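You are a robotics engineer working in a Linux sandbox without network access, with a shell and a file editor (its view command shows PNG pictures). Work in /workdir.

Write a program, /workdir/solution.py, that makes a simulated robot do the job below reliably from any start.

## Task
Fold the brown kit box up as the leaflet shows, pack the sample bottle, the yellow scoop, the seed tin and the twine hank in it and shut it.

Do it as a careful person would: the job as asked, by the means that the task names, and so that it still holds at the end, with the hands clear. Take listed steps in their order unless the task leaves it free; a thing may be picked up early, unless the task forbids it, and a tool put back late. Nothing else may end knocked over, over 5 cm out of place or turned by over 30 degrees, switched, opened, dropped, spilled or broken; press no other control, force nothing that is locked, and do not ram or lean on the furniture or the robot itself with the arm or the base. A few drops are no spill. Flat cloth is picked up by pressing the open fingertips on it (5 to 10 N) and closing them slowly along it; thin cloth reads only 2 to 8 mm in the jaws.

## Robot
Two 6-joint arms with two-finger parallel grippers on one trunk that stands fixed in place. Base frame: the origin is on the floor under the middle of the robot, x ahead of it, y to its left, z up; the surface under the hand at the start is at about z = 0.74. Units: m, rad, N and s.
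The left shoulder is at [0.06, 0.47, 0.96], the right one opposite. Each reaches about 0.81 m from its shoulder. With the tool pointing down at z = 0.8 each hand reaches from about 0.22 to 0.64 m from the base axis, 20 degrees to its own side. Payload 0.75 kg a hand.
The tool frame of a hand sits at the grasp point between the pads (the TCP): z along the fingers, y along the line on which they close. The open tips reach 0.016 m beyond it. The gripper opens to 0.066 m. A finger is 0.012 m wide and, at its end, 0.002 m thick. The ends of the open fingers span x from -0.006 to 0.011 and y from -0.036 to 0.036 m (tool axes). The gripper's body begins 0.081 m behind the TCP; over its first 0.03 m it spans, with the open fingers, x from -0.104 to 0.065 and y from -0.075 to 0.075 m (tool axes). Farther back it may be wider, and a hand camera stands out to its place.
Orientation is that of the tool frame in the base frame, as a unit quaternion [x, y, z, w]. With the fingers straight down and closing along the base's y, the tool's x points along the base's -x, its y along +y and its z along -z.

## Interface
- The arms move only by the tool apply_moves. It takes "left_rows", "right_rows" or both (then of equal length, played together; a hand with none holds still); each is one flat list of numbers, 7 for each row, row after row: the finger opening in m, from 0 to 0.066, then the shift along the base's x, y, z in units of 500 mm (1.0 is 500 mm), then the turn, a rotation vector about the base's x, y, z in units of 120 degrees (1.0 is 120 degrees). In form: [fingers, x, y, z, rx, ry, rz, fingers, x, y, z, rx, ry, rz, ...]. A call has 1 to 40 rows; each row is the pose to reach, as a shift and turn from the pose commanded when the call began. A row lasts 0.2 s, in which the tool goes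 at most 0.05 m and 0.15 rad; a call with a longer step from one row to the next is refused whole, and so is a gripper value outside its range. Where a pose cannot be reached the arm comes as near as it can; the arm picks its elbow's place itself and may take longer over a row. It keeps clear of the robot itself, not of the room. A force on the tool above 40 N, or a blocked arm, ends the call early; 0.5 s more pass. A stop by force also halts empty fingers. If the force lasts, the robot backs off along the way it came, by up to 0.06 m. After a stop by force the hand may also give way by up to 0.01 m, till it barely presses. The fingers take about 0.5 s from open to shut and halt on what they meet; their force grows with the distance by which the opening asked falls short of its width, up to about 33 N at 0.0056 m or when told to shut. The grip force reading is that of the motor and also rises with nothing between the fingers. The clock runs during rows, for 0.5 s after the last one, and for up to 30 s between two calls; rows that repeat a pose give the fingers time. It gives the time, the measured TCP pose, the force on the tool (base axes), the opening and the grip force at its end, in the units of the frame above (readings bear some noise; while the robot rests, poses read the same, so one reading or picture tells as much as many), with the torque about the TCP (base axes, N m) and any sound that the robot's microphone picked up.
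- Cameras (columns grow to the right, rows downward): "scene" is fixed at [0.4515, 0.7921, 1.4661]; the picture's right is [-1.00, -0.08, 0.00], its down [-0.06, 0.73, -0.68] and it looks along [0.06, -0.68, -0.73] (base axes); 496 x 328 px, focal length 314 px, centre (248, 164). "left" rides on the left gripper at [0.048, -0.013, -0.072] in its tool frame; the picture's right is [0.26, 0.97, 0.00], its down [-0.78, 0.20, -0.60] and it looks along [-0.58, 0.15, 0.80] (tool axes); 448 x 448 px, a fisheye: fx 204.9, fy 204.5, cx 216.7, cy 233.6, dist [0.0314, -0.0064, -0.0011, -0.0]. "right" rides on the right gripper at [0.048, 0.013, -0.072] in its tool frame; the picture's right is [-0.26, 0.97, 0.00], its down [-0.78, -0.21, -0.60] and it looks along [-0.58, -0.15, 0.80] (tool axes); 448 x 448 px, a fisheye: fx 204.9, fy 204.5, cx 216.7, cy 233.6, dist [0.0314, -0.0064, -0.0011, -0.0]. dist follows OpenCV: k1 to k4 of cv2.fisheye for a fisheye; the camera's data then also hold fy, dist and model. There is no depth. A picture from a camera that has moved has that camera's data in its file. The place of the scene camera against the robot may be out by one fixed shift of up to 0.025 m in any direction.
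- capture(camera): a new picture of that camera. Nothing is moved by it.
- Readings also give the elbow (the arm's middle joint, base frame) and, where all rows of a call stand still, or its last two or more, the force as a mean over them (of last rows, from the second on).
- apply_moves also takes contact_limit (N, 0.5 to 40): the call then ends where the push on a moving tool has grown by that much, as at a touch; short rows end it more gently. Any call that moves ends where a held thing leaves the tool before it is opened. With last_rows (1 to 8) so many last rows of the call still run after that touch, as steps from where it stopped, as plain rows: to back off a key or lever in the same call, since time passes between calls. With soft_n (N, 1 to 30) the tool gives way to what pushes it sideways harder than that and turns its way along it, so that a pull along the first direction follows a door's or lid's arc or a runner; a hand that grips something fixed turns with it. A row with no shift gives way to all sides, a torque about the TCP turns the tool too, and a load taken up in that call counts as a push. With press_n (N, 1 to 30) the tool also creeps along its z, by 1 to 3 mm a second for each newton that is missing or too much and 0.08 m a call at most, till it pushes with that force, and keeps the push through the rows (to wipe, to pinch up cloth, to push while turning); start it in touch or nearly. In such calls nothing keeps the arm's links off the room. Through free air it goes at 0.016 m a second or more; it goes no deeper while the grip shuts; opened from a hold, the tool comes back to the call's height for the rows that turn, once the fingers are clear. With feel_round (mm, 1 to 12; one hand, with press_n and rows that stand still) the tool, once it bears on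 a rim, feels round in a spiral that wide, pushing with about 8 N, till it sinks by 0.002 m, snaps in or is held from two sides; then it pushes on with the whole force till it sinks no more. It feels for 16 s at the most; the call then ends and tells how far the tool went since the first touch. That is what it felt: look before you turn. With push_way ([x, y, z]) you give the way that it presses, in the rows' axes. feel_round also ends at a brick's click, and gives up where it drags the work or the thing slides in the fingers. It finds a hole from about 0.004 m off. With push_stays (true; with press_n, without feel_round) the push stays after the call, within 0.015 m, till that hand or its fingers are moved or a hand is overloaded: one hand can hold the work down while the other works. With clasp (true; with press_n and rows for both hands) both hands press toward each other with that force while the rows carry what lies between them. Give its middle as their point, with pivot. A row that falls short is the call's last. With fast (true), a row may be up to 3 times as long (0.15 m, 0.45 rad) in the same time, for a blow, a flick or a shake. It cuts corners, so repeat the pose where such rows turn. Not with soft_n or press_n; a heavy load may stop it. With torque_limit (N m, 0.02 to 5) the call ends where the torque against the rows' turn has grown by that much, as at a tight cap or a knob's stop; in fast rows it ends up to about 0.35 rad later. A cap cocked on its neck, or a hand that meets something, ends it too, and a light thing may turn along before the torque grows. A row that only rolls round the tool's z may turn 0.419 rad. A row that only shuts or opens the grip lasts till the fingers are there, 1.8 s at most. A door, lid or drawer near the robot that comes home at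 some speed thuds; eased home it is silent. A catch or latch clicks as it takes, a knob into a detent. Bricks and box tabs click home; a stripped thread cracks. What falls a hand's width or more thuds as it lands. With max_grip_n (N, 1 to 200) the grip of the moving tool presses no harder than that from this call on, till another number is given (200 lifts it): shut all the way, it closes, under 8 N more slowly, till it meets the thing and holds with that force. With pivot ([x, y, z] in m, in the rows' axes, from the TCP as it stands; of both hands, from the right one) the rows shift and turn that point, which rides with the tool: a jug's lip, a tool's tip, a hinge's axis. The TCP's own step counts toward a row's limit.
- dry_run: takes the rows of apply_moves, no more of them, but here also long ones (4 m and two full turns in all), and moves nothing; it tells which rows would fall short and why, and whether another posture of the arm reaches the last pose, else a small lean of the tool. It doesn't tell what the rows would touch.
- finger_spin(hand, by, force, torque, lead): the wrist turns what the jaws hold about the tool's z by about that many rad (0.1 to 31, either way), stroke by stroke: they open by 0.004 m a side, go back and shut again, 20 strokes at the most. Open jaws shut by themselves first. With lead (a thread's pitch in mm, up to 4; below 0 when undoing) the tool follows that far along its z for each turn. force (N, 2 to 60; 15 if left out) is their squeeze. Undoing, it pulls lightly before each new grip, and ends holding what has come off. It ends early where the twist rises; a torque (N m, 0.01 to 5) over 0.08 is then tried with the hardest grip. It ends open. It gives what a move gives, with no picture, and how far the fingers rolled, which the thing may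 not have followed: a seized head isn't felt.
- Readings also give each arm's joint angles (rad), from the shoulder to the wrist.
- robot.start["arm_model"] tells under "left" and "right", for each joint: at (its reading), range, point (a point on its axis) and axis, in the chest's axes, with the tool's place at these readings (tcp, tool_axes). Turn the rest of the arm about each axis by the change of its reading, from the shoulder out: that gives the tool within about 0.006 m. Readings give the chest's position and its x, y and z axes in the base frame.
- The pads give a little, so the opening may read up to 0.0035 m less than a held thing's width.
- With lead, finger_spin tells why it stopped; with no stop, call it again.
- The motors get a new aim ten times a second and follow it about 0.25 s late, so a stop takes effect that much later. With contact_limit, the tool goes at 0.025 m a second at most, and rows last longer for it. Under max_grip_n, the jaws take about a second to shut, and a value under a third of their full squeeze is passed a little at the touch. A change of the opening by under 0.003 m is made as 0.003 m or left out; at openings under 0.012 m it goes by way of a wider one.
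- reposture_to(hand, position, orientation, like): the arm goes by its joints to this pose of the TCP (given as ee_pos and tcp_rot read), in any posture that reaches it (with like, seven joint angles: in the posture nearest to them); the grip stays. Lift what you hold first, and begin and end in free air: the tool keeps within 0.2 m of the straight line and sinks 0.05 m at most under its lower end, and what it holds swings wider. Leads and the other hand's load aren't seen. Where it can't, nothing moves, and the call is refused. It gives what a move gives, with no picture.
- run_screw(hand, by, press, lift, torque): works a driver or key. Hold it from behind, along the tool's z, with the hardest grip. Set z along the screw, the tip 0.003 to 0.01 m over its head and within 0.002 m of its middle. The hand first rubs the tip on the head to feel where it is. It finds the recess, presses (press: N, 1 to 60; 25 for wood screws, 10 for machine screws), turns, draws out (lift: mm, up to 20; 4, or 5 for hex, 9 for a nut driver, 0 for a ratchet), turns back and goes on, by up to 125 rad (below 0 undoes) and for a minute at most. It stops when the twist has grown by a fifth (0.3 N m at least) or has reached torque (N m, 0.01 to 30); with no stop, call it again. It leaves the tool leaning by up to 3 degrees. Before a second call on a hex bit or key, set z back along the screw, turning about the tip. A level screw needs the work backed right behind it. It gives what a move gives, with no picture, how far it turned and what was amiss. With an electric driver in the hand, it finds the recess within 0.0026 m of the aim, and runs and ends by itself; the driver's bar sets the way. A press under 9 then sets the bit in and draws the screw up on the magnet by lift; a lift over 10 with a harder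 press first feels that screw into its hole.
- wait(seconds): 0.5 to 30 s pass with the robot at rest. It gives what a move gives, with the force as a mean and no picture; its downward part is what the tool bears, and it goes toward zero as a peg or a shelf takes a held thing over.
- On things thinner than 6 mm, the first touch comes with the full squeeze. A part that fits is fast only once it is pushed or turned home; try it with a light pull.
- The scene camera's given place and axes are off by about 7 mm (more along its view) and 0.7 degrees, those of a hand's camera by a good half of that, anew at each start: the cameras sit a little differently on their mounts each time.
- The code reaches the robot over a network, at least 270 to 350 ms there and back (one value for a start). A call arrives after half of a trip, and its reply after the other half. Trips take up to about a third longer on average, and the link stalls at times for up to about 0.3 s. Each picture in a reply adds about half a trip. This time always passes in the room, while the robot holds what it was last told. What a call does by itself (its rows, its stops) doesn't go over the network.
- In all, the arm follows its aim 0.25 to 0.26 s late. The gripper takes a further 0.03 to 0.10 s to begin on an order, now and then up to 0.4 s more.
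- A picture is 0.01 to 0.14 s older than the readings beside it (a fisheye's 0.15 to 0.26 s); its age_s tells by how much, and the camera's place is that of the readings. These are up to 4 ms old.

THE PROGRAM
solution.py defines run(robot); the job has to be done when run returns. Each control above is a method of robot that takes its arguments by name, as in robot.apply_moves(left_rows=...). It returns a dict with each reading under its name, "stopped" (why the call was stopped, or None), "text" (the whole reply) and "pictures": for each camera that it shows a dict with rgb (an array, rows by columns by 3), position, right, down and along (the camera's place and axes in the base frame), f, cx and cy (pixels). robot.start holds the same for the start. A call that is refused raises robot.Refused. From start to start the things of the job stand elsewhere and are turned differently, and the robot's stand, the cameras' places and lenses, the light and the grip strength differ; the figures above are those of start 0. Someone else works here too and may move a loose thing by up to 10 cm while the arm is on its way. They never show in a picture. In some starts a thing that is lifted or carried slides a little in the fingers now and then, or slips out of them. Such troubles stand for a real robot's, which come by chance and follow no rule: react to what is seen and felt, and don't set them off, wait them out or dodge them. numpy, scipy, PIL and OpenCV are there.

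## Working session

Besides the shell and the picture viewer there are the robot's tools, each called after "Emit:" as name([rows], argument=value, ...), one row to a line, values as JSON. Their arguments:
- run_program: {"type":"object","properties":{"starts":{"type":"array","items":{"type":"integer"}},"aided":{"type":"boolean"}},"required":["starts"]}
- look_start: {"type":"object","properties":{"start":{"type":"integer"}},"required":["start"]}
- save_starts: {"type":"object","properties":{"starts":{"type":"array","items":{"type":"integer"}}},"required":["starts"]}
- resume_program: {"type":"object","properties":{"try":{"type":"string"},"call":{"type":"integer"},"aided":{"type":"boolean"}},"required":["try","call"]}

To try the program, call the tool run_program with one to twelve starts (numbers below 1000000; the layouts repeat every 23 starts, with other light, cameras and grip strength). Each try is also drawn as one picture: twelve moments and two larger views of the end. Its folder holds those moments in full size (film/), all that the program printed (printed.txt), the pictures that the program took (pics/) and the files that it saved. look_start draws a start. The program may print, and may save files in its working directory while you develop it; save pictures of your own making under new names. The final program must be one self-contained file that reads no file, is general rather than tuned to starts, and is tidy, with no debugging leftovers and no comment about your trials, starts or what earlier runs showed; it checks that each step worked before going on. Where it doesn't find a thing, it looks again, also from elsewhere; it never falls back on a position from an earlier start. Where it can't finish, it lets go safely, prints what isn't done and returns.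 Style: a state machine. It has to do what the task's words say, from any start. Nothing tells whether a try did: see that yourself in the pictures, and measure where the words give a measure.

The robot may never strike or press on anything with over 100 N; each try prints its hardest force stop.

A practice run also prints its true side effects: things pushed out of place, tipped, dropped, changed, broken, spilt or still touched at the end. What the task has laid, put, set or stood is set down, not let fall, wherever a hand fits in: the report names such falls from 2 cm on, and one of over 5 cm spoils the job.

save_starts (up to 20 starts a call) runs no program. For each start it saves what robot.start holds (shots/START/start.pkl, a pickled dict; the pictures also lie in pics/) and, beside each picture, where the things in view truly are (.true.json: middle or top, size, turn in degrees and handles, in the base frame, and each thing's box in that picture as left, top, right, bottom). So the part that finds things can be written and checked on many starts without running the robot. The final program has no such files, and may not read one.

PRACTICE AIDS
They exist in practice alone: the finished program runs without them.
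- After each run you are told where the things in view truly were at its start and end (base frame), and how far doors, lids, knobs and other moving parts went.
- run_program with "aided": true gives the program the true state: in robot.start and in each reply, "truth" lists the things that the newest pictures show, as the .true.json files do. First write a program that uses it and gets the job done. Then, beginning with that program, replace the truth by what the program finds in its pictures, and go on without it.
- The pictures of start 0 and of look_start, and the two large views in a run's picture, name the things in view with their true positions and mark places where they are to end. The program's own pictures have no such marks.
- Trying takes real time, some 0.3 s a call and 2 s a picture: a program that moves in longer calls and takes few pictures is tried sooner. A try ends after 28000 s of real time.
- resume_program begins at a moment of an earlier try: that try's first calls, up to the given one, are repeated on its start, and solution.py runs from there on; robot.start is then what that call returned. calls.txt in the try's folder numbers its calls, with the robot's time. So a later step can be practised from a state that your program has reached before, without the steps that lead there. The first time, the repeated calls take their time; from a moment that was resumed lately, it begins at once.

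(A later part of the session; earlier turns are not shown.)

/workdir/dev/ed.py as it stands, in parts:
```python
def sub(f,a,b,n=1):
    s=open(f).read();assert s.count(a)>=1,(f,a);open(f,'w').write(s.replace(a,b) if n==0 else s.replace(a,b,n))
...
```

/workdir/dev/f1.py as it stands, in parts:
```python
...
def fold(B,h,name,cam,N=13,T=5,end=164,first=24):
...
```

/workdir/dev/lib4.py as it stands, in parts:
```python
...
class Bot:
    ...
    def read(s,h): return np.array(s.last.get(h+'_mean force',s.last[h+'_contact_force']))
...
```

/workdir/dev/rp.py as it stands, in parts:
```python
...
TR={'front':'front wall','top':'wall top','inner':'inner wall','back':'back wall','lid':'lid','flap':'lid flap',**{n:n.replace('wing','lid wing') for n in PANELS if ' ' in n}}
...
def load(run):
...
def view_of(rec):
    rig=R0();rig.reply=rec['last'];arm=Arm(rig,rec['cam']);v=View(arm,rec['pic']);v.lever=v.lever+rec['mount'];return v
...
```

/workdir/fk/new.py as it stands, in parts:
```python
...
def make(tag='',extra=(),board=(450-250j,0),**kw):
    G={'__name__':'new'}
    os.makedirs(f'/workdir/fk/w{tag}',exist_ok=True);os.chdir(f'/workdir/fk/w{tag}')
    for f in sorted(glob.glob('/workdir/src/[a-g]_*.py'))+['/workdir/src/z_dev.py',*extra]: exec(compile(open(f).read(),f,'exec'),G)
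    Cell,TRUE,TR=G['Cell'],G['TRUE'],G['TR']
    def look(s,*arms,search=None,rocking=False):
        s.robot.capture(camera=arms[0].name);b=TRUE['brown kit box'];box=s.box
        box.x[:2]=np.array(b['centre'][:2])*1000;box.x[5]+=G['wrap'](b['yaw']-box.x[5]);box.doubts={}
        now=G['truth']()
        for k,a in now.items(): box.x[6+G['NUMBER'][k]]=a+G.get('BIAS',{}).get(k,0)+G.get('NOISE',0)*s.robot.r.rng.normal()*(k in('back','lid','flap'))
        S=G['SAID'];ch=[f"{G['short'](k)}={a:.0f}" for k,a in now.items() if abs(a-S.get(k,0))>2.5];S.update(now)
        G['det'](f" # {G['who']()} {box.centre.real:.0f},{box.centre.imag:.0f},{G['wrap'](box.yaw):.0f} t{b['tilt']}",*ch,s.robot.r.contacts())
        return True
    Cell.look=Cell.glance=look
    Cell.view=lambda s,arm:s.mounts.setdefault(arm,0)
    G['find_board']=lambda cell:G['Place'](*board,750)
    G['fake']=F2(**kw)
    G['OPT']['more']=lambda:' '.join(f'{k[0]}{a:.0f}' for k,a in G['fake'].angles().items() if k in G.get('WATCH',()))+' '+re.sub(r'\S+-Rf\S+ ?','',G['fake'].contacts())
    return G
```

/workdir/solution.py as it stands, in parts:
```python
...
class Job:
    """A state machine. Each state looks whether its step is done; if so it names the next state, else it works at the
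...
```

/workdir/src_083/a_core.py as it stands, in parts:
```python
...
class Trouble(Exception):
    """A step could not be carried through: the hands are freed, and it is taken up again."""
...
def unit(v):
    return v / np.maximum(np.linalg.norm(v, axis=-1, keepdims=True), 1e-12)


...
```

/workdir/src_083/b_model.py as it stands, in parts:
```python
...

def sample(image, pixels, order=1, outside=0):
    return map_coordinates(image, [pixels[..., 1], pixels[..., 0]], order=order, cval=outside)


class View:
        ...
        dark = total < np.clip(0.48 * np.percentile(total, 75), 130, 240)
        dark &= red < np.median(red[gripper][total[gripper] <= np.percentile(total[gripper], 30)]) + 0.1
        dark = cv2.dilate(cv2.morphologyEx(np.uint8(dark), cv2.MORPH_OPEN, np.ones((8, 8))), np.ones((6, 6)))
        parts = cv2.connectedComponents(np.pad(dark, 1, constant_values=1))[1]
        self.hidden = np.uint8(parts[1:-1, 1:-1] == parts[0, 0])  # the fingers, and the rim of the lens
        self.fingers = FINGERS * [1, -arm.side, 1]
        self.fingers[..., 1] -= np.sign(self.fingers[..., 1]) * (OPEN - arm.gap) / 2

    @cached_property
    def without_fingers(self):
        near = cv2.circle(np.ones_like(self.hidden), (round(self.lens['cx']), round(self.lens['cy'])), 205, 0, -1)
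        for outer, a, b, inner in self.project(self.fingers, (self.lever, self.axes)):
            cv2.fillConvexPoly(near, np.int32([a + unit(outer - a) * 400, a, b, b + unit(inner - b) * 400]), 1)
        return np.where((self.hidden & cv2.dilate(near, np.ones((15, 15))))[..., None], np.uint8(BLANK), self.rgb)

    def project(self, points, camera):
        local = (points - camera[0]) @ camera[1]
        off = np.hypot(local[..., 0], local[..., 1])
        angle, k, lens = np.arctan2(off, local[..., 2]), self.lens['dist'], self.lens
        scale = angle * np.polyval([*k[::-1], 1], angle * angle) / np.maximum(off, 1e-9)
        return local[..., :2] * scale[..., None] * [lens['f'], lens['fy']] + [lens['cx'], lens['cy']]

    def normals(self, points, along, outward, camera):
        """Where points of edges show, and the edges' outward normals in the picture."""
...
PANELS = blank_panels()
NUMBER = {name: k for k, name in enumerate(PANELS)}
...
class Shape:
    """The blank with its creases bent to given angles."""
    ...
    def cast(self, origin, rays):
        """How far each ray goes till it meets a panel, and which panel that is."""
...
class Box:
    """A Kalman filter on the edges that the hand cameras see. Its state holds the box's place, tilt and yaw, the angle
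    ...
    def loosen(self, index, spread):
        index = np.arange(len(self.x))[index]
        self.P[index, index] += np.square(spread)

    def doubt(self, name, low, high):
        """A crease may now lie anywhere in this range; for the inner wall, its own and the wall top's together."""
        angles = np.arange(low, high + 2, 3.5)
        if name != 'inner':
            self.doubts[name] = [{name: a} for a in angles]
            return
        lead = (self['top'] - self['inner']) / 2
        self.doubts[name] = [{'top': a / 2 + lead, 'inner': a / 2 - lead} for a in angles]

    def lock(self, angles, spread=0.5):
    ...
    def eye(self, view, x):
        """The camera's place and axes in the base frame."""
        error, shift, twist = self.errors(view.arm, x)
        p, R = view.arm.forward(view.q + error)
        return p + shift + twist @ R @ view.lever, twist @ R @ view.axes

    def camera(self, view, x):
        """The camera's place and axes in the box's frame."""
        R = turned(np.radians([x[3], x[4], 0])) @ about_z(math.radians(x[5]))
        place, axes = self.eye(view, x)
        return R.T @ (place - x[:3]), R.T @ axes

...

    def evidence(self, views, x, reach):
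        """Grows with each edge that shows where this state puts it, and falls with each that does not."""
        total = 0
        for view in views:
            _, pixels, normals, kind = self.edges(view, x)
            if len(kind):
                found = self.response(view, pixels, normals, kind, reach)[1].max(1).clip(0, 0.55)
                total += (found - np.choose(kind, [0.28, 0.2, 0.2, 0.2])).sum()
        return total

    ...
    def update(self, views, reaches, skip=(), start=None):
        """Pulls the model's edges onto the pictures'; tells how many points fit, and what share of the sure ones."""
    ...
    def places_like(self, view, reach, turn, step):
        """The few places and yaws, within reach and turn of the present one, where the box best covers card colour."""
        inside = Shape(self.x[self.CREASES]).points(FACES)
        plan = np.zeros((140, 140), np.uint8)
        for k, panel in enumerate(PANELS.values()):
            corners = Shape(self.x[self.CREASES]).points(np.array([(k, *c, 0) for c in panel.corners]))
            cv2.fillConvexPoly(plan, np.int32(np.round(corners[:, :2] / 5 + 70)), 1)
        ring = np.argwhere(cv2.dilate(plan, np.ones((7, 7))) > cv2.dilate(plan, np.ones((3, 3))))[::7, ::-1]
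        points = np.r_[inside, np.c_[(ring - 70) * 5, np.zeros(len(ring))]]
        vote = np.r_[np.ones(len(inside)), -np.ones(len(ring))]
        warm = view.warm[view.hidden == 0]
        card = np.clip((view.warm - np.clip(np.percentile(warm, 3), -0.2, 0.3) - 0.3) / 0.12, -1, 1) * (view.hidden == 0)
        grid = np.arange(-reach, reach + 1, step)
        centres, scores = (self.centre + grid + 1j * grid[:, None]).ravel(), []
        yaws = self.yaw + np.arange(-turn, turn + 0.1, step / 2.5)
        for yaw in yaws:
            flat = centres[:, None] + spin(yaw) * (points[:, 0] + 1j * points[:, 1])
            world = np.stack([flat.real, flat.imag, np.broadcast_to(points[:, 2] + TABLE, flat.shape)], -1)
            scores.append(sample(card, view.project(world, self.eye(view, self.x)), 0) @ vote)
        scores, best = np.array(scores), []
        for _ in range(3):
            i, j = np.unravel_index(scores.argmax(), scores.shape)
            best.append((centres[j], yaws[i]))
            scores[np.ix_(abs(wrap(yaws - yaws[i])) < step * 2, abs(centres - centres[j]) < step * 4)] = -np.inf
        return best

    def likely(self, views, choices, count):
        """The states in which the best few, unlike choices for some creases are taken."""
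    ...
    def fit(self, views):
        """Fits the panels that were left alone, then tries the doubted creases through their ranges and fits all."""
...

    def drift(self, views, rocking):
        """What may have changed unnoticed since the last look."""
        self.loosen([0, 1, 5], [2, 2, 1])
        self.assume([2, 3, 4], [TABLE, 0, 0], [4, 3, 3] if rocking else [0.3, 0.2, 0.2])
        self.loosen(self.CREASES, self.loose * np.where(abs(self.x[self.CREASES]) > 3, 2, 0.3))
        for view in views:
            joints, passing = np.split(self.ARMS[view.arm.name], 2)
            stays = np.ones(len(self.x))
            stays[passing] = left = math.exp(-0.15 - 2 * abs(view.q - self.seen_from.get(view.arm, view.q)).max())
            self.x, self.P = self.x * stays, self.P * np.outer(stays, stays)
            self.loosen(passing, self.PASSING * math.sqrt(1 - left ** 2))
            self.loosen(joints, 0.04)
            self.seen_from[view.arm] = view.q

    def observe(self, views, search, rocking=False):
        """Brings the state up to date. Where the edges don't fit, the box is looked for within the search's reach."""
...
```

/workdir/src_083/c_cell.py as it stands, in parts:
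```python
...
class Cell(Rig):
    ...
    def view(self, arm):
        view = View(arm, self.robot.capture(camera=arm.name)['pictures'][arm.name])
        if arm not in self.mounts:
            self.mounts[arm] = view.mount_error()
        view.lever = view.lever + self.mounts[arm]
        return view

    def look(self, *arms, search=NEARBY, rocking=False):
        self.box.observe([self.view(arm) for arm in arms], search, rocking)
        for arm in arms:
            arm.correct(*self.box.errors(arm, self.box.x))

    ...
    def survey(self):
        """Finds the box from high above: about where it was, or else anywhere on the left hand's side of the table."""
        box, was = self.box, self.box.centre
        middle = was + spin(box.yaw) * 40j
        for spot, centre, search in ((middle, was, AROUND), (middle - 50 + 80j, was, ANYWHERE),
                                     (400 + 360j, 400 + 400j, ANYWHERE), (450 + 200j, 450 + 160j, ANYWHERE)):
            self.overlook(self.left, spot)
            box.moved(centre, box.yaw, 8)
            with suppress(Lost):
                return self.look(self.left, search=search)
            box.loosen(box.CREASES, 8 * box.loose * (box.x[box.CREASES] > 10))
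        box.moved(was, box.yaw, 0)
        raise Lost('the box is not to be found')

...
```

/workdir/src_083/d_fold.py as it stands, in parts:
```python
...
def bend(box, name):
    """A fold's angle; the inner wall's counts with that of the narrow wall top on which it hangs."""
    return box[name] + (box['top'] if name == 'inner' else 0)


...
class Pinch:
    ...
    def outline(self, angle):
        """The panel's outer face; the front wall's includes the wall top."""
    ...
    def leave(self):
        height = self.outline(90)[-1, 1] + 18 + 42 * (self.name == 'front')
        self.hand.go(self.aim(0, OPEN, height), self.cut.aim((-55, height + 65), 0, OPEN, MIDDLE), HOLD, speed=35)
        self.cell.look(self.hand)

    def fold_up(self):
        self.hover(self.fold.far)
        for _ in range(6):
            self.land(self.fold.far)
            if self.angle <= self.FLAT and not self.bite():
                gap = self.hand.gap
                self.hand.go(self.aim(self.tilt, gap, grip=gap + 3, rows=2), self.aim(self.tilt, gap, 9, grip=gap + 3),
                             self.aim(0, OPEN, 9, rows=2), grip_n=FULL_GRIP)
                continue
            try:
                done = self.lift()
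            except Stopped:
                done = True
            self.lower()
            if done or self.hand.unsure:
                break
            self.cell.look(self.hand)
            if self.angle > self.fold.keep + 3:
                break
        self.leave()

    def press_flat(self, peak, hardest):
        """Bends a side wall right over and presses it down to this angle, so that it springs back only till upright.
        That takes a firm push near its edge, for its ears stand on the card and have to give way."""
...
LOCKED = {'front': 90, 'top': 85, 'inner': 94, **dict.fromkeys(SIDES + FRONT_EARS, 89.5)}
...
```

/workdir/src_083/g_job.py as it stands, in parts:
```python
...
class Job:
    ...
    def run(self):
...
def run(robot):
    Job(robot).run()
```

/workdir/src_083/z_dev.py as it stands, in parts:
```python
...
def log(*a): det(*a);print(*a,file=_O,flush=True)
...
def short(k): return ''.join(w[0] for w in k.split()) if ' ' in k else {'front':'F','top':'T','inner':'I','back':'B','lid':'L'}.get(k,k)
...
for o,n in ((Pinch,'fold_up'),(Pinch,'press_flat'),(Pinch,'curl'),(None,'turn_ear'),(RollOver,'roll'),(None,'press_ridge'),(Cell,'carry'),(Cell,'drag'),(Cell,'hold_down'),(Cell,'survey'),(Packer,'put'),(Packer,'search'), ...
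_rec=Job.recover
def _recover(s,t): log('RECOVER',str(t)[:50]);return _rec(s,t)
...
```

```bash
cd /workdir; cat dev/replay.py dev/par.sh; cat src/e_lid.py; ls runs | grep "^07[3-9]\|^08" | tr '\n' ' '
```

```text
# replays a log through the present tracker; the box's place is loosened as given
from rp import *
import time
def replay(run,show=0):
    L=load(run);b=Box();arms={};errs=[];prev=None
    for i,rec in enumerate(L):
        if 'x' not in rec: continue
        v=view_of(rec);arms.setdefault(rec['cam'],v.arm).rig.reply=rec['last'];v.arm=arms[rec['cam']]
        if prev is not None:
            d=rec['x0'][[0,1,5]]-prev['x'][[0,1,5]]
            if abs(d).max()>1 and rec['box']: b.moved(complex(*rec['box'][:2])+4,b.yaw+d[2],6)
            elif rec['tag'] in('leave','lift','fold_up','roll','survey'):
                mv=complex(*rec['box'][:2])-complex(*prev['box'][:2]) if rec['box'] and prev['box'] else 0
                b.moved(b.centre+mv*0.7,b.yaw,5)
        b.doubts=dict(rec['doubts']);x,P=b.x.copy(),b.P.copy();msg=''
        try: b.observe([v],rec['search'],rec['rocking'])
        except Lost: msg='LOST'
        if rec['rocking']: b.x[b.CREASES.stop:],b.P=x[b.CREASES.stop:],P;b.loosen([0,1,5],[3,3,1])
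        prev=rec
        if rec['box']:
            d=b.centre-complex(*rec['box'][:2]);bad={short(k):round(b[k]-a) for k,a in rec['ang'].items() if abs(b[k]-a)>6 and TR[k] in rec['fresh'] and k not in('top','inner')}
            if not rec['rocking']: errs.append([abs(d),max([0]+[abs(b[k]-rec['ang'][k]) for k in SIDES if TR[k] in rec['fresh']])])
            if show and (abs(d)>14 or msg or show>1 and bad): print(i,rec['tag'],msg,f'{d.real:.0f},{d.imag:.0f}',bad,b.x[b.ARMS['left'][:6]] if i%10==0 else '')
    print(run,len(errs),np.percentile(errs,[50,90,100],axis=0).T.tolist().__repr__()[:0],np.percentile(errs,[50,90,100],axis=0).T.ravel(),b.x[b.ARMS['left'][:6]])
if __name__=='__main__':
    for run in sys.argv[1:]: replay(run,int(os.environ.get('V',0)))
export OMP_NUM_THREADS=1 OPENBLAS_NUM_THREADS=1; f=$1; shift; printf '%s\n' "$@" | xargs -P2 -I{} sh -c "python3 $f {} > /tmp/par_{}.txt 2>&1"; for d in "$@"; do tail -c 1500 /tmp/par_$d.txt; done


# ------------------------------------------------------------------------------------------------ the lid
# Points are given in the section of the back wall's crease.
LID, FLAP = 122.8, 35.0
LET_GO = [{'back': 87, 'lid': lid, 'flap': 180 - lid} for lid in range(75, 99, 3)] + [
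    {'back': back, 'lid': lid, 'flap': 52} for back in range(10, 92, 6) for lid in range(0, min(back + 20, 76), 5)]


def lid_point(back, lid, s, off=THICK / 2):
    """A point s from the lid's crease, on its outer face."""
    return [0, 1.5] + 43.2 * heading(back) + s * heading(back + lid) + off * heading(back + lid - 90)


def flap_point(back, lid, flap, s, off=THICK / 2):
    return lid_point(back, lid, LID, 0) + s * heading(back + lid + flap) + off * heading(back + lid + flap - 90)


def slope(box):
    """By how much the lid stands open."""
    return 180 - box['back'] - box['lid']


def raise_back(cell):
    """Takes the flap by its faces and swings the lid up by it, till the back wall stands against the sides."""
    hand, box = cell.left, cell.box
    first, lid, flap = box['back'], box['lid'], max(box['flap'], 45)

    def hold(cut, back, gap, up=0, rows=1, pull=0):
        cut.follow(box)
        return cut.aim(flap_point(back, lid + 2 * pull, flap, 17 + up, 0), min(back + lid + flap - 90, 36), gap, MIDDLE,
                       inward=pull, rows=rows)

    cut = cell.section((-50, 66.5), (0, 1), lambda cut: [hold(cut, back, 0) for back in np.linspace(first, 88, 5)])
    cell.approach(hand, lambda: hold(cut, first, 28, 45))
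    hand.go(hold(cut, first, 28, 45), hold(cut, first, 28), hold(cut, first, 0, rows=2), Aim(rows=3), speed=16, grip_n=15)
    if not 0.8 < hand.gap < 7:
        box.doubt('flap', 0, 70)
        raise Trouble('the flap is not in the jaws')
    box.doubt('back', first, 55)
    hand.go(*(hold(cut, back, 0, pull=min(back / 3, 3)) for back in np.linspace(first + 5, 88, 9)), HOLD, speed=16)
    hand.go(*(hold(cut, back, 0) for back in np.linspace(80, 38, 4)), hold(cut, 38, 28, rows=2), hold(cut, 38, 28, 45), HOLD,
            speed=16, grip_n=FULL_GRIP)
    cell.look(hand)


class Shutting:
    """The left hand pushes the lid over and then backs the box up from behind. The right one holds the lid down with
    its upper fingertip while the lower one bends the flap in behind the front wall. The left hand presses it flush."""
    REST = 103  # how far from its crease the left fingertip bears on the lid

    def __init__(self, cell):
        self.cell, self.box, self.left, self.right = cell, cell.box, cell.left, cell.right
        self.cut = cell.section((-45, 66.5), (0, 1), lambda cut: [cut.aim(point, tilt, OPEN, OUTER) for point, tilt in (
            ((130, 120), 0), ((130, 50), 0), ((-20, 140), -6), ((-90, 90), -32), ((-95, 45), -25))])
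        self.front = Section((25, 66.5), (0, 1), 1, self.box.centre, self.box.yaw)
        self.way = self.left.easiest((1, -1), lambda way: [self.behind(way, 28, 90), self.behind(way, -20, 30)])
        self.push = 1

    def angles(self):
        return np.array([self.box[name] for name in ('back', 'lid', 'flap')])

    def look(self, arm, expected=None, rocking=False):
        box = self.box
        if expected is not None:
            lid, flap = expected[0] + expected[1] - 89, expected[2]
            box.lock({'back': 89}, 1.5)
            box.doubts = {'lid': [{'lid': lid + a, 'flap': flap + b} for a in range(-6, 7, 3) for b in range(-15, 16, 5)]}
        self.cell.look(arm, rocking=rocking)
        self.cut.follow(box)
        self.front.follow(box)

    def pushing(self, back, lid, clear=0, up=0, rows=1):
        """The left hand's outer finger bears on the lid's far edge, and with its tip on the face once that is past upright."""
        whole = back + lid
        tilt = min(np.interp(whole, [90, 108, 120, 133, 144], [0, -6, -14, -26, -32]), whole + self.box['flap'] - 100)
        point = lid_point(back, lid, self.REST)
        if whole < 90:
            point = lid_point(back, lid, LID + 1.5) + (np.interp(whole, [45, 78], [27, 21]) - up) * heading(tilt - 90)
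        else:
            point = point + [0, up]
        force = 0 if clear else 2
        return self.cut.aim(point + clear * heading(tilt), tilt, OPEN, OUTER, rows=rows,
                            inward=force * sin(max(whole, 90)), down=-force * cos(max(whole, 90)))

    def poke(self, point, push=0, down=0, rows=1, tilt=44):
        return self.front.aim(point, tilt, 32, inward=-push, down=down, rows=rows)

    def behind(self, way, u, z, push=0, rows=1):
        """Both fingertips of the left hand against the back wall."""
        out = self.front.out
        R = tool_axes(way * (out * cos(28) - UP * sin(28)), -out * sin(28) - UP * cos(28))
        return aim_at(self.front.origin + out * u + UP * z, R, TIPS - [5.1 * way, 0, 0], OPEN, rows, -out * push)

    def push_over(self):
        left, right, box = self.left, self.right, self.box

        def ready():
            self.cut.follow(box)
            return self.pushing(*self.angles()[:2], 12, 85)

        self.cell.approach(left, ready)
        back, lid, flap = self.angles()
        lids = np.linspace(lid + 7, max(56, lid + 7), 5)
        left.go(ready(), self.pushing(back, lid, 12), *(self.pushing(a, lid) for a in np.linspace(back, 85, 6)), speed=20)
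        left.go(*(self.pushing(88, a) for a in lids), HOLD, speed=16)
        self.front.follow(box)
        pin, self.cell.pin = self.cell.pin._replace(load=np.zeros(6)), None
        right.go(pin, pin._replace(p=pin.p + UP * 4), pin._replace(p=pin.p + UP * 20 - self.front.out * 40),
                 self.poke((-172, 100)), HOLD)
        left.go(self.pushing(88, 65, rows=3), HOLD)
        self.look(right, (90, 62, flap))

    def land(self):
        """The right hand's lower fingertip comes down on the flap, and again if it is too near its crease or its edge."""
        for _ in range(3):
            (back, lid, flap), tip = self.angles(), self.front.tips(self.right)[0]
            touch, lower = flap_point(back, lid, flap, 21), (back, max(lid + 2, 155 - back), flap + 4)
            self.right.go(self.poke((tip[0] - 5, max(tip[1], touch[1]) + 13), rows=2), self.poke(touch + [-5, 12], rows=2),
                          self.poke(touch, rows=2), self.poke(flap_point(*lower, 21), 1, 2, 3), HOLD, speed=16)
            self.look(self.right, lower)
            if abs(self.bearing_point() - 22) < 5:
                return
        raise Trouble('the fingertip missed the flap')

    def back_up(self):
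        """The left hand leaves the lid and goes round behind the box."""
        left, held = self.left, self.angles()
        p, R = left.aim[:2]
        if self.box.local(p)[1] < 60:
            left.go(Aim(p + UP * 30 + self.cut.out * 12, R, rows=3), Aim(p + UP * 30 + self.cut.out * 100, R))
        left.travel(self.behind(self.way, 28, 90), 0)
        self.look(left)
        left.go(self.behind(self.way, 20, 32), self.behind(self.way, 3, 32, rows=3), HOLD)
        self.look(self.right, held)

    def bearing_point(self):
        """How far from its crease the right hand's lower fingertip bears on the flap."""
        now = self.angles()
        return np.clip((self.front.tips(self.right)[0] - flap_point(*now, 0)) @ heading(now.sum()), 14, 30)

    def squeeze(self, opening, flap, down):
        """Brings the lid to an opening and the flap to an angle: the right hand rises or sinks, the left slides the box."""
        now, along, out = self.angles(), self.bearing_point(), self.front.out
        goal = np.array([now[0], 180 - now[0] - opening, flap])
        more = 0.04 * (flap - now[2])
        paths = {self.left: [], self.right: []}
        for part in np.linspace(0.2, 1, 5):
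            inward, rise = flap_point(*now + (goal - now) * part, along) - flap_point(*now, along)
            back, push = 0.33 * rise, self.push + more * part
            paths[self.left].append(self.behind(self.way, 0, 0, push + 0.5)._replace(
                p=self.left.aim.p + out * (back - inward), R=self.left.aim.R))
            paths[self.right].append(self.poke((0, 0), push, down)._replace(
                p=self.right.aim.p + out * back + UP * rise, R=self.right.aim.R))
        self.push += more
        self.cell.move({arm: path + [HOLD] for arm, path in paths.items()})
        self.box.moved(self.box.centre + complex(*out[:2]) * (back - inward), self.box.yaw, 3)
        if max(np.linalg.norm(arm.pose()[0] - arm.aim.p) for arm in paths) > 25:
            raise Trouble('the flap does not give way')
        self.look(self.right, goal, True)

    def bend_in(self, spare):
        """Bends the flap till its edge will pass the inner wall with so much to spare."""
        for most in (76, 90, 98, *[112] * 5):
            reach = 123 + 43.2 * cos(self.box['back']) - spare
            needed = math.degrees(math.acos((reach ** 2 - LID ** 2 - FLAP ** 2) / (2 * LID * FLAP)))
            if self.box['flap'] > needed:
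                return
            if self.box['flap'] < most - 4:
                self.squeeze(22.5, min(needed + 2, most), 2)
        raise Trouble('the flap does not bend in')

    def sink(self):
        """Lowers the lid till the fingertip meets the ridge, and tells whether the flap has gone in."""
        for down in (3, 5):
            back, _, flap = self.angles()
            self.squeeze(min(np.arange(9, 14, 0.5), key=lambda opening: abs(
                flap_point(back, 180 - back - opening, flap, self.bearing_point())[1] - 48)), flap, down)
            if slope(self.box) < 14.5:
                return True
        return False

    def tuck(self):
        for spare in (2, 4.5, 7):
            self.bend_in(spare)
            if self.sink():
                break
        self.cell.move({self.left: [self.left.aim._replace(load=np.zeros(6), rows=4), HOLD], self.right: [
            self.poke((0, 0), 0, 4, 4)._replace(p=self.right.aim.p - self.front.out * 4, R=self.right.aim.R), HOLD]})
        self.left.go(self.behind(self.way, 28, 40), self.behind(self.way, 28, 100))
        self.box.loosen([0, 1, 5], [4, 4, 2])
        self.look(self.right, rocking=True)
        if slope(self.box) > 16.5:
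            raise Trouble('the flap has not gone in')

    def press(self):
        left, right, first = self.left, self.right, slope(self.box)

        def on(opening, down=0, rows=1):
            return self.cut.aim(lid_point(87, 93 - opening, 100), -25, 2, OUTER, down=down, rows=rows)

        left.travel(on(first + 16), 0)
        left.go(on(first, 2), on(first - 2, 3, 2), HOLD)
        if np.linalg.norm(right.aim.p - self.front.origin) < 200:
            tip = self.front.tips(right)[0]
            right.go(self.poke(tip + [-14, 12], rows=2), self.poke(tip + [-45, 45], tilt=36))
        for down in (4, 7, 10, 13, 16):
            if self.cut.tips(left)[1][1] > 46:
                left.go(on(0, down, 4), HOLD)
        left.go(on(0, rows=3), on(8, rows=3), on(35), Aim(grip=OPEN, rows=8))
        self.box.doubts = {'lid': LET_GO}
        self.cell.look(right, left)

    def shut(self):
        try:
            if slope(self.box) > 45:
                self.push_over()
            if slope(self.box) > 14:
                self.land()
                self.back_up()
                self.tuck()
            self.press()
        except Trouble:
            self.box.doubts = {'lid': LET_GO}
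            raise
073_start27 074_start46 074_start47 074_start48 074_start49 074_start50 074_start51 074_start52 074_start53 075_start54 075_start55 075_start56 075_start57 075_start58 075_start59 075_start60 075_start61 076_start53 077_start54 078_start55 079_start62 079_start63 079_start64 079_start65 079_start66 079_start67 079_start68 079_start69 080_start65 081_start65 082_start70 082_start71 082_start72 082_start73 082_start74 082_start75 082_start76 082_start77 082_start78 082_start79 083_start80 083_start81 083_start82 083_start83 083_start84 083_start85 083_start86 083_start87 083_start88 083_start89 084_start60 084_start89 
```

```bash
cd /workdir; cat dev/ed.py; cat > dev/one.py <<'E'
# one-step replay of logged observations; usage: one.py tag glob [all]
import os;os.environ['OMP_NUM_THREADS']=os.environ['OPENBLAS_NUM_THREADS']='1'
from rp import *
import time
from multiprocessing import Pool
cv2.setNumThreads(1)
def prepared(L,i):
    rec=L[i];b=Box();b.x,b.P,b.doubts=rec['x0'].copy(),rec['P0'].copy(),dict(rec['doubts'])
    views=[view_of(r) for r in L[i:i+rec['count']]]
    b.seen_from={v.arm:rec['seen'][v.arm.name] for v in views if v.arm.name in rec['seen']}
    if b['front']>85 and b['inner']>70 and rec['tag'] not in('roll','press_ridge'): b.loose[[NUMBER[n] for n in LOCKED]]=False
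    if any(r['tag']=='push_over' and r['cam']=='right' for r in L[:i+1]): b.loose[NUMBER['back']]=False
    return b,views
def errors(b,rec):
    ang={k:a for k,a in rec['ang'].items() if TR[k] in rec['fresh']}
    e={k:b[k]-a for k,a in ang.items() if k not in('top','inner')}
    if 'top' in ang and 'inner' in ang: e['inner']=b['top']+b['inner']-ang['top']-ang['inner']
    return e
def one(run):
    L=load(run);out={}
    for i,rec in enumerate(L):
        if 'x0' not in rec or not(rec['doubts'] or ALL): continue
        b,views=prepared(L,i);t0=time.process_time();lost=False
        try: b.observe(views,rec['search'],rec['rocking'])
        except Lost: lost=True
        out[run,i]=dict(tag=rec['tag'],lost=lost,e=errors(b,rec),t=time.process_time()-t0,doubted={n for c in rec['doubts'].values() for n in c[0]},x=b.x)
    return out
if __name__=='__main__':
    ALL=len(sys.argv)>3
    runs=[os.path.basename(d) for g in sys.argv[2].split(',') for d in sorted(glob.glob('/workdir/runs/'+g))];R={}
    for o in Pool(2).imap_unordered(one,runs): R.update(o)
    pickle.dump(R,open(f'/tmp/one_{sys.argv[1]}.pkl','wb'));print(len(R),sum(r['t'] for r in R.values()))
E
cd dev; time python one.py base '079_*,08[2-4]_*'
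```

```text
def sub(f,a,b,n=1):
    s=open(f).read();assert s.count(a)>=1,(f,a);open(f,'w').write(s.replace(a,b) if n==0 else s.replace(a,b,n))
def between(f,a,b,new):
    s=open(f).read();i=s.index(a);j=s.index(b,i) if b else len(s);open(f,'w').write(s[:i]+new+s[j:])
1102 637.5048348440006
real	5m55.522s
user	10m55.987s
sys	0m3.701s
```

```bash
cd /workdir; cp -r src src_084; python - <<'E'
import sys; sys.path.insert(0,'dev')
from ed import *
f='/workdir/src/b_model.py'
sub(f,'''

def sample(image''','''RAYS = unit(np.array([(x, y, math.hypot(x, y) / math.tan(math.radians(math.hypot(x, y))))
                      for x, y in product(np.arange(-56.25, 57, 2.5), repeat=2) if math.hypot(x, y) < 57]))


def sample(image''')
sub(f,'''    @cached_property
    def without_fingers''','''    @cached_property
    def card(self):
        """How much each pixel has the colour of card, from -1 to 1."""
        grey = np.clip(np.percentile(self.warm[self.hidden == 0], 3), -0.2, 0.3)
        return np.clip((self.warm - grey - 0.3) / 0.12, -1, 1) * (self.hidden == 0)

    @cached_property
    def without_fingers''')
sub(f,'''        warm = view.warm[view.hidden == 0]
        card = np.clip((view.warm - np.clip(np.percentile(warm, 3), -0.2, 0.3) - 0.3) / 0.12, -1, 1) * (view.hidden == 0)
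''','')
sub(f,"sample(card, view.project(world","sample(view.card, view.project(world")
sub(f,'''    def evidence(self, views, x, reach):
        """Grows with each edge that shows where this state puts it, and falls with each that does not."""
        total = 0
''','''    def cover(self, view, x):
        """How much more card than table the picture shows within the box's outline."""
        place, axes = self.camera(view, x)
        votes = sample(view.card, view.project(RAYS, (0, np.eye(3))), 0)
        met = Shape(x[self.CREASES]).cast(place, RAYS[votes != 0] @ axes.T)[1]
        return votes[votes != 0] @ (met >= 0)

    def evidence(self, views, x, reach):
        """Grows with each edge that shows where this state puts it, and falls with each that does not."""
        total = 0.25 * sum(self.cover(view, x) for view in views)
''')
E
cat > dev/cmp.py <<'E'
import pickle,sys,numpy as np
A,B=(pickle.load(open(f'/tmp/one_{t}.pkl','rb')) for t in sys.argv[1:3])
def worst(r,only=True): return max([(0,'')]+[(abs(e),k) for k,e in r['e'].items() if k in r['doubted'] or not only])
only=len(sys.argv)<4
K=[k for k in A if k in B]
for R in (A,B):
    w=np.array([worst(R[k],only)[0] for k in K]);print(len(K),'lost',sum(R[k]['lost'] for k in K),'>5',(w>5).sum(),'>10',(w>10).sum(),'>20',(w>20).sum(),'t',round(np.mean([R[k]['t'] for k in K]),2),round(max(R[k]['t'] for k in K),1))
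for k in sorted(K):
    a,b=worst(A[k],only),worst(B[k],only)
    if abs(a[0]-b[0])>3 or (only and b[0]>10) or A[k]['lost']!=B[k]['lost']: print(k[0],k[1],A[k]['tag'],f'{a[1]} {a[0]:.0f} -> {b[1]} {b[0]:.0f}','LOST'*A[k]['lost'],'>LOST'*B[k]['lost'])
E
cd dev; time python one.py cov '079_*,08[2-4]_*'; python cmp.py base cov
```

```text
1102 637.2842612760002
1102 lost 0 >5 95 >10 32 >20 6 t 0.58 3.3
1102 lost 43 >5 91 >10 29 >20 3 t 0.58 3.6
079_start63 121 push_over flap 12 -> flap 12  
079_start64 110 push_over flap 13 -> flap 13  
079_start64 117 squeeze flap 16 -> lid 5  
079_start64 120 press flap 14 -> flap 14  
079_start66 7 fold_up right side 11 -> right side 2  
079_start66 24 leave left front ear 12 -> left front ear 4  
079_start69 116 push_over flap 12 -> flap 12  
079_start69 119 back_up flap 6 -> lid 1  
082_start70 52 roll inner 10 -> inner 10  
082_start70 126 push_over flap 14 -> flap 14  
082_start72 121 press flap 14 -> flap 10  
082_start74 22 fold_up right side 5 -> right side 2  
082_start74 45 leave inner 37 -> inner 1  
082_start74 112 push_over flap 11 -> flap 11  
082_start75 78 leave flap 16 -> flap 16  
082_start75 114 push_over flap 10 -> flap 10  
082_start75 124 press flap 13 -> flap 13  
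082_start76 54 roll inner 11 -> inner 11  
082_start76 116 push_over flap 10 -> flap 10  
082_start77 80 leave flap 6 -> flap 1  
082_start77 124 squeeze flap 12 -> lid 5  
082_start77 128 press flap 24 -> flap 24  
082_start78 7 fold_up right side 24 -> right side 3  
082_start78 47 roll inner 16 -> inner 16  
082_start79 122 press flap 16 -> flap 16  
083_start81 131 press flap 11 -> flap 11  
083_start82 121 push_over flap 2 -> flap 13  
083_start82 131 press flap 28 -> flap 28  
083_start83 13 leave left front ear 19 -> left front ear 19  
083_start83 110 push_over flap 11 -> flap 11  
083_start83 118 squeeze flap 11 -> flap 11  
083_start85 12 leave left front ear 11 -> left front ear 15  
083_start85 123 squeeze flap 11 -> flap 11  
083_start86 110 push_over flap 24 -> flap 24  
083_start86 119 push_over flap 16 -> flap 16  
083_start87 13 leave left front ear 56 -> left front ear 4  
083_start87 114 push_over flap 4 -> flap 11  
083_start89 17 leave right back ear 7 -> right side 1  
083_start89 29 leave left front ear 3 -> left front ear 15  
084_start60 56 fold_up front 3 -> front 2  >LOST
084_start60 60 fold_up front 6 -> front 0  
084_start60 64 fold_up front 1 -> front 2  >LOST
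084_start60 68 fold_up front 1 -> front 1  >LOST
084_start60 76 fold_up front 2 -> front 2  >LOST
084_start60 82 fold_up front 2 -> front 1  >LOST
084_start60 88 fold_up front 1 -> front 1  >LOST
084_start60 96 fold_up front 1 -> front 0  >LOST
084_start60 98 fold_up front 0 -> front 0  >LOST
084_start60 102 fold_up front 0 -> front 1  >LOST
084_start60 104 fold_up front 2 -> front 0  >LOST
084_start60 110 fold_up front 2 -> front 0  >LOST
084_start60 114 fold_up front 1 -> front 1  >LOST
084_start60 117 fold_up front 2 -> front 0  >LOST
084_start60 119 fold_up front 2 -> front 2  >LOST
084_start60 121 fold_up front 2 -> front 1  >LOST
084_start60 123 fold_up front 2 -> front 1  >LOST
084_start60 127 fold_up front 1 -> front 1  >LOST
084_start60 129 fold_up front 1 -> front 1  >LOST
084_start60 131 fold_up front 2 -> front 1  >LOST
084_start60 136 fold_up front 1 -> front 1  >LOST
084_start60 140 fold_up front 1 -> front 1  >LOST
084_start60 142 fold_up front 2 -> front 1  >LOST
084_start60 147 fold_up front 2 -> front 1  >LOST
084_start60 149 fold_up front 2 -> front 1  >LOST
084_start60 155 fold_up front 1 -> front 1  >LOST
084_start60 160 fold_up front 2 -> front 1  >LOST
084_start60 162 fold_up front 1 -> front 1  >LOST
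084_start60 166 fold_up front 1 -> front 1  >LOST
084_start60 168 fold_up front 1 -> front 1  >LOST
084_start60 172 fold_up front 1 -> front 1  >LOST
084_start60 176 fold_up front 2 -> front 1  >LOST
084_start60 180 fold_up front 2 -> front 2  >LOST
084_start60 183 fold_up front 1 -> front 1  >LOST
084_start60 185 fold_up front 1 -> front 1  >LOST
084_start60 187 fold_up front 1 -> front 1  >LOST
084_start60 189 fold_up front 1 -> front 1  >LOST
084_start60 195 fold_up front 1 -> front 1  >LOST
084_start60 197 fold_up front 2 -> front 1  >LOST
084_start60 199 fold_up front 3 -> front 2  >LOST
084_start60 201 fold_up front 3 -> front 2  >LOST
084_start60 207 fold_up front 2 -> front 2  >LOST
084_start60 209 fold_up front 3 -> front 2  >LOST
084_start60 211 fold_up front 2 -> front 2  >LOST
084_start89 24 leave left front ear 2 -> left front ear 16  
084_start89 111 push_over flap 2 -> flap 10  
real	5m47.176s
user	10m55.203s
sys	0m3.081s
```

```bash
cd /workdir; python - <<'E'
import sys; sys.path.insert(0,'dev')
from ed import *
f='/workdir/src/b_model.py'
sub(f,'''        lead = (self['top'] - self['inner']) / 2
        self.doubts[name] = [{'top': a / 2 + lead, 'inner': a / 2 - lead} for a in angles]
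''','''        leads = np.clip(self['top'] - self['inner'], -angles, angles)
        self.doubts[name] = [{'top': (a + lead) / 2, 'inner': (a - lead) / 2} for a, lead in zip(angles, leads)]
''')
sub(f,'''    def drift(self''','''    def review(self, views):
        """Tries every free crease through its whole range, in case one was misread or has been bent unnoticed."""
        for name in PANELS:
            if self.loose[NUMBER[name]] and name != 'top':
                self.doubt(name, -55 * ('ear' in name), 105)
        choices, self.doubts = sum(self.doubts.values(), []), {}
        best = self.likely(views, choices, 1)[0]
        self.gain = self.evidence(views, best, 3) - self.evidence(views, self.x, 3)
        if self.gain > 0:
            self.loosen(best != self.x, 8)
            self.x = best
            self.update(views, (7, 5, 4, 3, 2.5, 2))

    def drift(self''')
E
cat > dev/t_rev.py <<'E'
from one import *
def work(run):
    L=load(run);out=[];rng=np.random.default_rng(int(run[-2:]))
    I=[i for i,r in enumerate(L) if r['tag']=='leave' and 'x' in r];I=list(rng.choice(I,4,replace=False))+[i for i,r in enumerate(L) if r['tag']=='survey' and 'x' in r]
    if run=='084_start60': I=[43,44,57,71]
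    for i in I:
        rec=L[i]
        for corrupt in (0,1):
            b,views=prepared(L,i);b.x=rec['x'].copy();b.doubts={};b.drift(views,False);b.x=rec['x'].copy();name=''
            if corrupt:
                name=rng.choice([n for n in PANELS if b.loose[NUMBER[n]] and TR[n] in rec['fresh'] and n not in('top','back','lid','front')]);k=6+NUMBER[name]
                b.x[k]+=-45 if bend(b,name)>50 else 45
            e0=errors(b,rec);x=b.x.copy();b.review(views);e1=errors(b,rec)
            ch=list(PANELS)[abs(b.x-x)[b.CREASES].argmax()];ch=ch.replace('top','inner')
            out.append((run,i,rec['tag'],name,ch,b.gain,e0.get(ch,np.nan),e1.get(ch,np.nan)))
    return out
if __name__=='__main__':
    runs=[os.path.basename(d) for d in sorted(glob.glob('/workdir/runs/08[2-4]_*'))]
    R=sum(Pool(2).map(work,runs),[]);pickle.dump(R,open('/tmp/rev.pkl','wb'))
    A=[r for r in R if not r[3]];B=[r for r in R if r[3]]
    print(len(A),np.percentile([r[5] for r in A],[50,90]),np.percentile([r[5] for r in B],[10,25,50,90]))
    f=lambda r:print(*[f'{x:.0f}' if isinstance(x,(float,np.floating)) else x for x in r])
    for r in A:
        if r[5]>3: f(r)
    print('corrupted',len(B),'mended',sum(r[3]==r[4] and abs(r[7])<10 and r[5]>6 for r in B))
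    for r in B:
        if r[5]>6 and not(r[3]==r[4] and abs(r[7])<10): f(r)
E
cd dev; time python t_rev.py
```

```text
98 [2.6 6.2] [ 2.   4.  10.9 29.4]
082_start70 41 leave  left front ear 3 0 13
082_start70 120 survey  right wing 8 -0 -1
082_start71 33 leave  left side 4 2 1
082_start72 36 leave  inner 5 0 0
082_start72 54 leave  right back ear 5 15 -2
082_start73 39 leave  right side 4 nan nan
082_start74 41 leave  left front ear 6 1 11
082_start75 78 leave  flap 3 -1 -4
082_start76 80 leave  left wing 6 nan nan
082_start76 47 leave  inner 5 0 -0
082_start77 44 leave  left front ear 6 0 11
082_start77 80 leave  left back ear 4 nan nan
082_start78 12 leave  right back ear 5 6 5
082_start78 73 leave  right wing 3 0 -0
082_start78 36 leave  left front ear 5 1 13
082_start79 86 survey  left back ear 9 -1 -3
083_start80 41 leave  inner 4 -0 0
083_start81 17 leave  left front ear 9 -2 -2
083_start82 45 leave  left front ear 6 1 10
083_start82 42 leave  left front ear 5 2 12
083_start82 109 survey  right back ear 3 nan nan
083_start83 39 leave  left front ear 5 1 14
083_start83 42 leave  inner 4 0 0
083_start83 99 survey  right back ear 6 -1 3
083_start84 39 leave  inner 5 0 -1
083_start84 47 leave  right back ear 14 nan nan
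083_start85 33 leave  left front ear 6 4 12
083_start85 76 leave  flap 3 -3 -3
083_start85 9 leave  left side 4 3 30
083_start86 34 leave  inner 5 -2 -3
083_start86 114 survey  flap 6 -1 -5
083_start87 75 leave  left wing 4 nan nan
083_start87 60 leave  right back ear 5 14 -2
083_start87 39 leave  inner 5 -0 -0
083_start87 33 survey  right front ear 8 2 2
083_start89 40 leave  left front ear 5 1 14
083_start89 43 leave  left front ear 5 3 13
084_start60 43 leave  inner 8 34 0
084_start60 44 hover  inner 27 30 -0
084_start60 57 leave  inner 35 nan nan
084_start60 71 leave  inner 26 nan nan
084_start89 38 leave  left front ear 5 3 13
corrupted 98 mended 52
082_start70 41 leave left front ear left front ear 14 -45 13
082_start70 26 leave left side left side 18 -43 -94
082_start70 120 survey right wing flap 8 -6 -10
082_start71 19 leave left side left side 23 -42 -95
083_start81 27 leave left side left side 25 -43 -98
083_start82 45 leave left wing left front ear 6 1 10
083_start84 47 leave right front ear right back ear 13 nan nan
083_start87 39 leave right front ear right front ear 12 -43 16
083_start89 43 leave right front ear right front ear 9 -44 10
084_start60 43 leave left wing inner 8 34 0
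084_start60 44 hover left wing inner 27 30 -0
084_start60 57 leave left wing inner 35 nan nan
084_start60 71 leave left wing inner 26 nan nan
real	4m30.894s
user	8m25.284s
sys	0m0.808s
```

```bash
cd /workdir; cat > dev/t_w.py <<'E'
from one import *
def work(run):
    L=load(run);out=[]
    for i,rec in enumerate(L):
        if 'x0' not in rec or not rec['doubts']: continue
        b,views=prepared(L,i);b.drift(views,rec['rocking']);D={n for c in rec['doubts'].values() for n in c[0]};rs=[]
        for ev,_,_,x,_ in b.fit(views):
            b.x=x;c=sum(b.cover(v,x) for v in views);e=errors(b,rec)
            rs.append((ev-0.25*c,c,max([(0,'')]+[(abs(v),k) for k,v in e.items() if k in D])))
        out.append((run,i,rec['tag'],rs))
    return out
if __name__=='__main__':
    runs=[os.path.basename(d) for g in('079_*','08[2-4]_*') for d in sorted(glob.glob('/workdir/runs/'+g))]
    pickle.dump(sum(Pool(2).map(work,runs,1),[]),open('/tmp/w.pkl','wb'))
E
cat > dev/t_w2.py <<'E'
import pickle,numpy as np
R=[r for r in pickle.load(open('/tmp/w.pkl','rb')) if not(r[0]=='084_start60' and r[1]>43)]
for w in (0,0.1,0.25,0.4,0.6,1):
    bad=[];near=[]
    for run,i,tag,rs in R:
        good=min(r[2][0] for r in rs);g=max(r[0]+w*r[1] for r in rs if r[2][0]<good+5);o=[(r[0]+w*r[1],r[2]) for r in rs if r[2][0]>good+10]
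        if o:
            m=g-max(o)[0];t=f"{run[-2:]}:{i}{tag[:4]}/{max(o)[1][1].split()[-1]}{max(o)[1][0]:.0f}({m:.0f})"
            if m<0: bad.append(t)
            elif m<4 and max(o)[1][0]>20: near.append(t)
    print(w,'bad',len(bad),*bad);print('    near',len(near),*near[:12])
E
cd dev; python t_w.py; python t_w2.py
```

```text
0 bad 13 75:78leav/flap16(-1) 77:128pres/flap24(-14) 78:7fold/side24(-0) 80:13leav/ear13(-0) 81:30leav/side86(-1) 82:121push/flap13(-0) 82:131pres/flap28(-3) 83:13leav/ear19(-0) 85:12leav/ear15(-1) 86:110push/flap24(-4) 86:119push/flap16(-2) 89:29leav/ear15(-0) 89:24leav/ear16(-0)
    near 21 66:24leav/ear22(3) 66:38leav/inner28(2) 67:74leav/flap40(4) 68:41leav/inner27(1) 73:13leav/ear55(3) 74:43scoo/inner57(4) 75:43scoo/inner63(3) 76:22leav/side22(2) 76:47leav/inner40(2) 78:38scoo/inner31(4) 79:14leav/ear23(3) 79:17leav/ear45(2)
0.1 bad 11 75:78leav/flap16(-1) 77:128pres/flap24(-13) 80:13leav/ear13(-0) 82:121push/flap13(-0) 82:131pres/flap28(-3) 83:13leav/ear19(-0) 85:12leav/ear15(-1) 86:110push/flap24(-3) 86:119push/flap16(-2) 89:29leav/ear15(-0) 89:24leav/ear16(-0)
    near 12 66:24leav/ear22(3) 67:74leav/flap40(4) 73:13leav/ear55(3) 76:22leav/side22(2) 78:7fold/side24(0) 79:14leav/ear23(4) 79:17leav/ear45(2) 81:17leav/ear40(2) 81:30leav/side86(2) 87:13leav/ear56(1) 87:75leav/flap39(3) 89:76leav/flap38(1)
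0.25 bad 11 75:78leav/flap16(-1) 77:128pres/flap24(-13) 80:13leav/ear13(-0) 82:121push/flap13(-0) 82:131pres/flap28(-3) 83:13leav/ear19(-0) 85:12leav/ear15(-1) 86:110push/flap24(-3) 86:119push/flap16(-1) 89:29leav/ear15(-0) 89:24leav/ear16(-0)
    near 10 66:24leav/ear22(3) 67:74leav/flap40(4) 73:13leav/ear55(3) 76:22leav/side22(2) 78:7fold/side24(1) 79:17leav/ear45(2) 81:17leav/ear40(2) 87:13leav/ear56(1) 87:75leav/flap39(3) 89:76leav/flap38(1)
0.4 bad 11 75:78leav/flap16(-1) 77:128pres/flap24(-12) 80:13leav/ear13(-0) 82:121push/flap13(-0) 82:131pres/flap28(-3) 83:13leav/ear19(-0) 85:12leav/ear15(-1) 86:110push/flap24(-2) 86:119push/flap16(-1) 89:29leav/ear15(-0) 89:24leav/ear16(-0)
    near 9 66:24leav/ear22(4) 73:13leav/ear55(4) 76:22leav/side22(2) 78:7fold/side24(2) 79:17leav/ear45(2) 81:17leav/ear40(2) 87:13leav/ear56(2) 87:75leav/flap39(4) 89:76leav/flap38(2)
0.6 bad 10 75:78leav/flap16(-1) 77:128pres/flap24(-11) 80:13leav/ear13(-0) 82:121push/flap13(-0) 82:131pres/flap28(-3) 83:13leav/ear19(-0) 85:12leav/ear15(-1) 86:110push/flap24(-1) 89:29leav/ear15(-0) 89:24leav/ear16(-0)
    near 7 73:13leav/ear55(4) 76:22leav/side22(2) 78:7fold/side24(3) 79:17leav/ear45(2) 81:17leav/ear40(2) 87:13leav/ear56(2) 89:76leav/flap38(2)
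1 bad 10 75:78leav/flap16(-1) 76:38turn/ear12(-0) 77:128pres/flap24(-9) 80:13leav/ear13(-0) 82:121push/flap13(-0) 82:131pres/flap28(-3) 83:13leav/ear19(-0) 85:12leav/ear15(-1) 89:29leav/ear15(-0) 89:24leav/ear16(-0)
    near 7 73:13leav/ear55(4) 76:22leav/side22(3) 79:17leav/ear45(3) 81:17leav/ear40(1) 86:110push/flap24(0) 87:13leav/ear56(3) 89:76leav/flap38(4)
```

```bash
cd /workdir; python - <<'E'
import sys; sys.path.insert(0,'dev')
from ed import *
f='/workdir/src/b_model.py'
sub(f,"total = 0.25 * sum(self.cover(view, x) for view in views)","total = sum(self.cover(view, x) for view in views) / 2")
E
cat dev/mkres.py; cd dev; sed -i 's/if r\[5\]>3: f(r)/if r[5]>9: f(r)/; s/r\[5\]>6/r[5]>20/g' t_rev.py; python t_rev.py
```

```text
# mkres.py run call state [python] -> dev/s_res.py : restores the tracker as it was at that call and starts at a state
import sys,pickle,numpy as np
run,call,state=sys.argv[1],int(sys.argv[2]),sys.argv[3];more=sys.argv[4] if len(sys.argv)>4 else 'pass'
L=[r for r in pickle.load(open(f'/workdir/runs/{run}/log.pkl','rb')) if r['n']<=call];r=[r for r in L if 'x' in r][-1]
board=[f[6] for q in L for f in q.get('finds',[]) if f[0]=='goods board'][-1];mounts={q['cam']:q['mount'].round(2).tolist() for q in L}
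open('/workdir/dev/s_res.py','w').write(f'''
_setup=setup
def setup(job):
    _setup(job);c=job.cell;b=c.box;b.x=np.array({r['x'].round(2).tolist()});b.P=np.diag(np.minimum({np.diag(r['P0']).round(4).tolist()},0.3));b.loosen([0,1,5],[2,2,1])
    c.board=Place({complex(board[0])},{float(board[1])},750)
    for h,m in {mounts}.items(): c.mounts[getattr(c,h)]=np.array(m)
    for a in (c.left,c.right): a.correct(*b.errors(a,b.x))
    if b['front']>80 and '{state}'!='roll_over': b.lock(LOCKED)
    job.tries.update(SIDES*4);{more}
    def find_things():
        """x"""
        return job.{state}
    job.find_things=find_things
''')
98 [2.3 6.2] [ 2.1  4.2 11.8 38.4]
083_start84 47 leave  right back ear 14 nan nan
084_start60 43 leave  inner 21 34 0
084_start60 44 hover  inner 49 30 -0
084_start60 57 leave  inner 47 nan nan
084_start60 71 leave  inner 34 nan nan
corrupted 98 mended 27
082_start70 26 leave left side left side 21 -43 -94
082_start71 19 leave left side left side 26 -42 -95
083_start81 27 leave left side left side 28 -43 -98
084_start60 43 leave left wing inner 21 34 0
084_start60 44 hover left wing inner 49 30 -0
084_start60 57 leave left wing inner 47 nan nan
084_start60 71 leave left wing inner 34 nan nan
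```

```bash
cd /workdir; python - <<'E'
import sys; sys.path.insert(0,'dev')
from ed import *
f='/workdir/src/b_model.py'
sub(f,'''        self.gain = self.evidence(views, best, 3) - self.evidence(views, self.x, 3)
        if self.gain > 0:
            self.loosen(best != self.x, 8)
            self.x = best
            self.update(views, (7, 5, 4, 3, 2.5, 2))
''','''        if self.evidence(views, best, 3) > self.evidence(views, self.x, 3) + 15:
            self.loosen(best != self.x, 8)
            self.x = best
''')
f='/workdir/src/c_cell.py'
sub(f,'''                return self.look(self.left, search=search)
''','''                self.look(self.left, search=search)
                return box.review([self.view(self.left)])
''')
f='/workdir/src/d_fold.py'
sub(f,'''            if self.angle > self.fold.keep + 3:
                break
        self.leave()
''','''            if self.angle > self.fold.keep + 3:
                break
        self.leave()
        if self.angle <= self.FLAT:
            raise Trouble('the panel has not come up')
''')
f='/workdir/src/z_dev.py'
sub(f,"_rec=Job.recover","""_rev=Box.review
def _review(s,views):
    x=s.x.copy();_rev(s,views)
    if abs(x-s.x).max()>0: log('REVIEW',*[f'{short(n)} {x[6+k]:.0f}>{s.x[6+k]:.0f}' for k,n in enumerate(PANELS) if x[6+k]!=s.x[6+k]],f'gain {s.evidence(views,s.x,3)-s.evidence(views,x,3):.0f}')
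Box.review=_review
_rec=Job.recover""")
E
grep -n "pin" src/a_core.py | head; grep -n " #57\| c21[3-6] " runs/084_start60/det.txt | cut -c1-100; sed -n 212,216p runs/084_start60/calls.txt
python dev/mkres.py 084_start60 214 raise_front "job.tries['curl']=1"; bash mk.sh dev/lay.py dev/s_lim.py dev/s_res.py; python -c "import ast;ast.parse(open('solution.py').read())"
```

```text
61:def spin(degrees):
310:        self.pin = None  # the aim with which the right hand holds the card down
376:        pin, self.pin = self.pin, None
380:        if pin and self.right not in moved:
381:            self.right.go(pin._replace(rows=3), HOLD)
382:            self.pin = pin
219:   c213 leave l 2,10,171 2,-55,171 e3 F8/-4 g64.8/66/0 
220: #57 leave  447,345,155 d2,1,-0 t0 T=5(+76) I=-1(+26) 0.1s
222:   c215 hover l 3,-50,72 3,-115,72 e4 F6/5 g64.8/66/0 T21
263:fold_up front psi73 r423 c214 t449+73 T=8(+63) 
212 445.9 s capture
213 449.2 s apply_moves
214 449.6 s capture
215 452.3 s apply_moves
216 452.7 s capture
```

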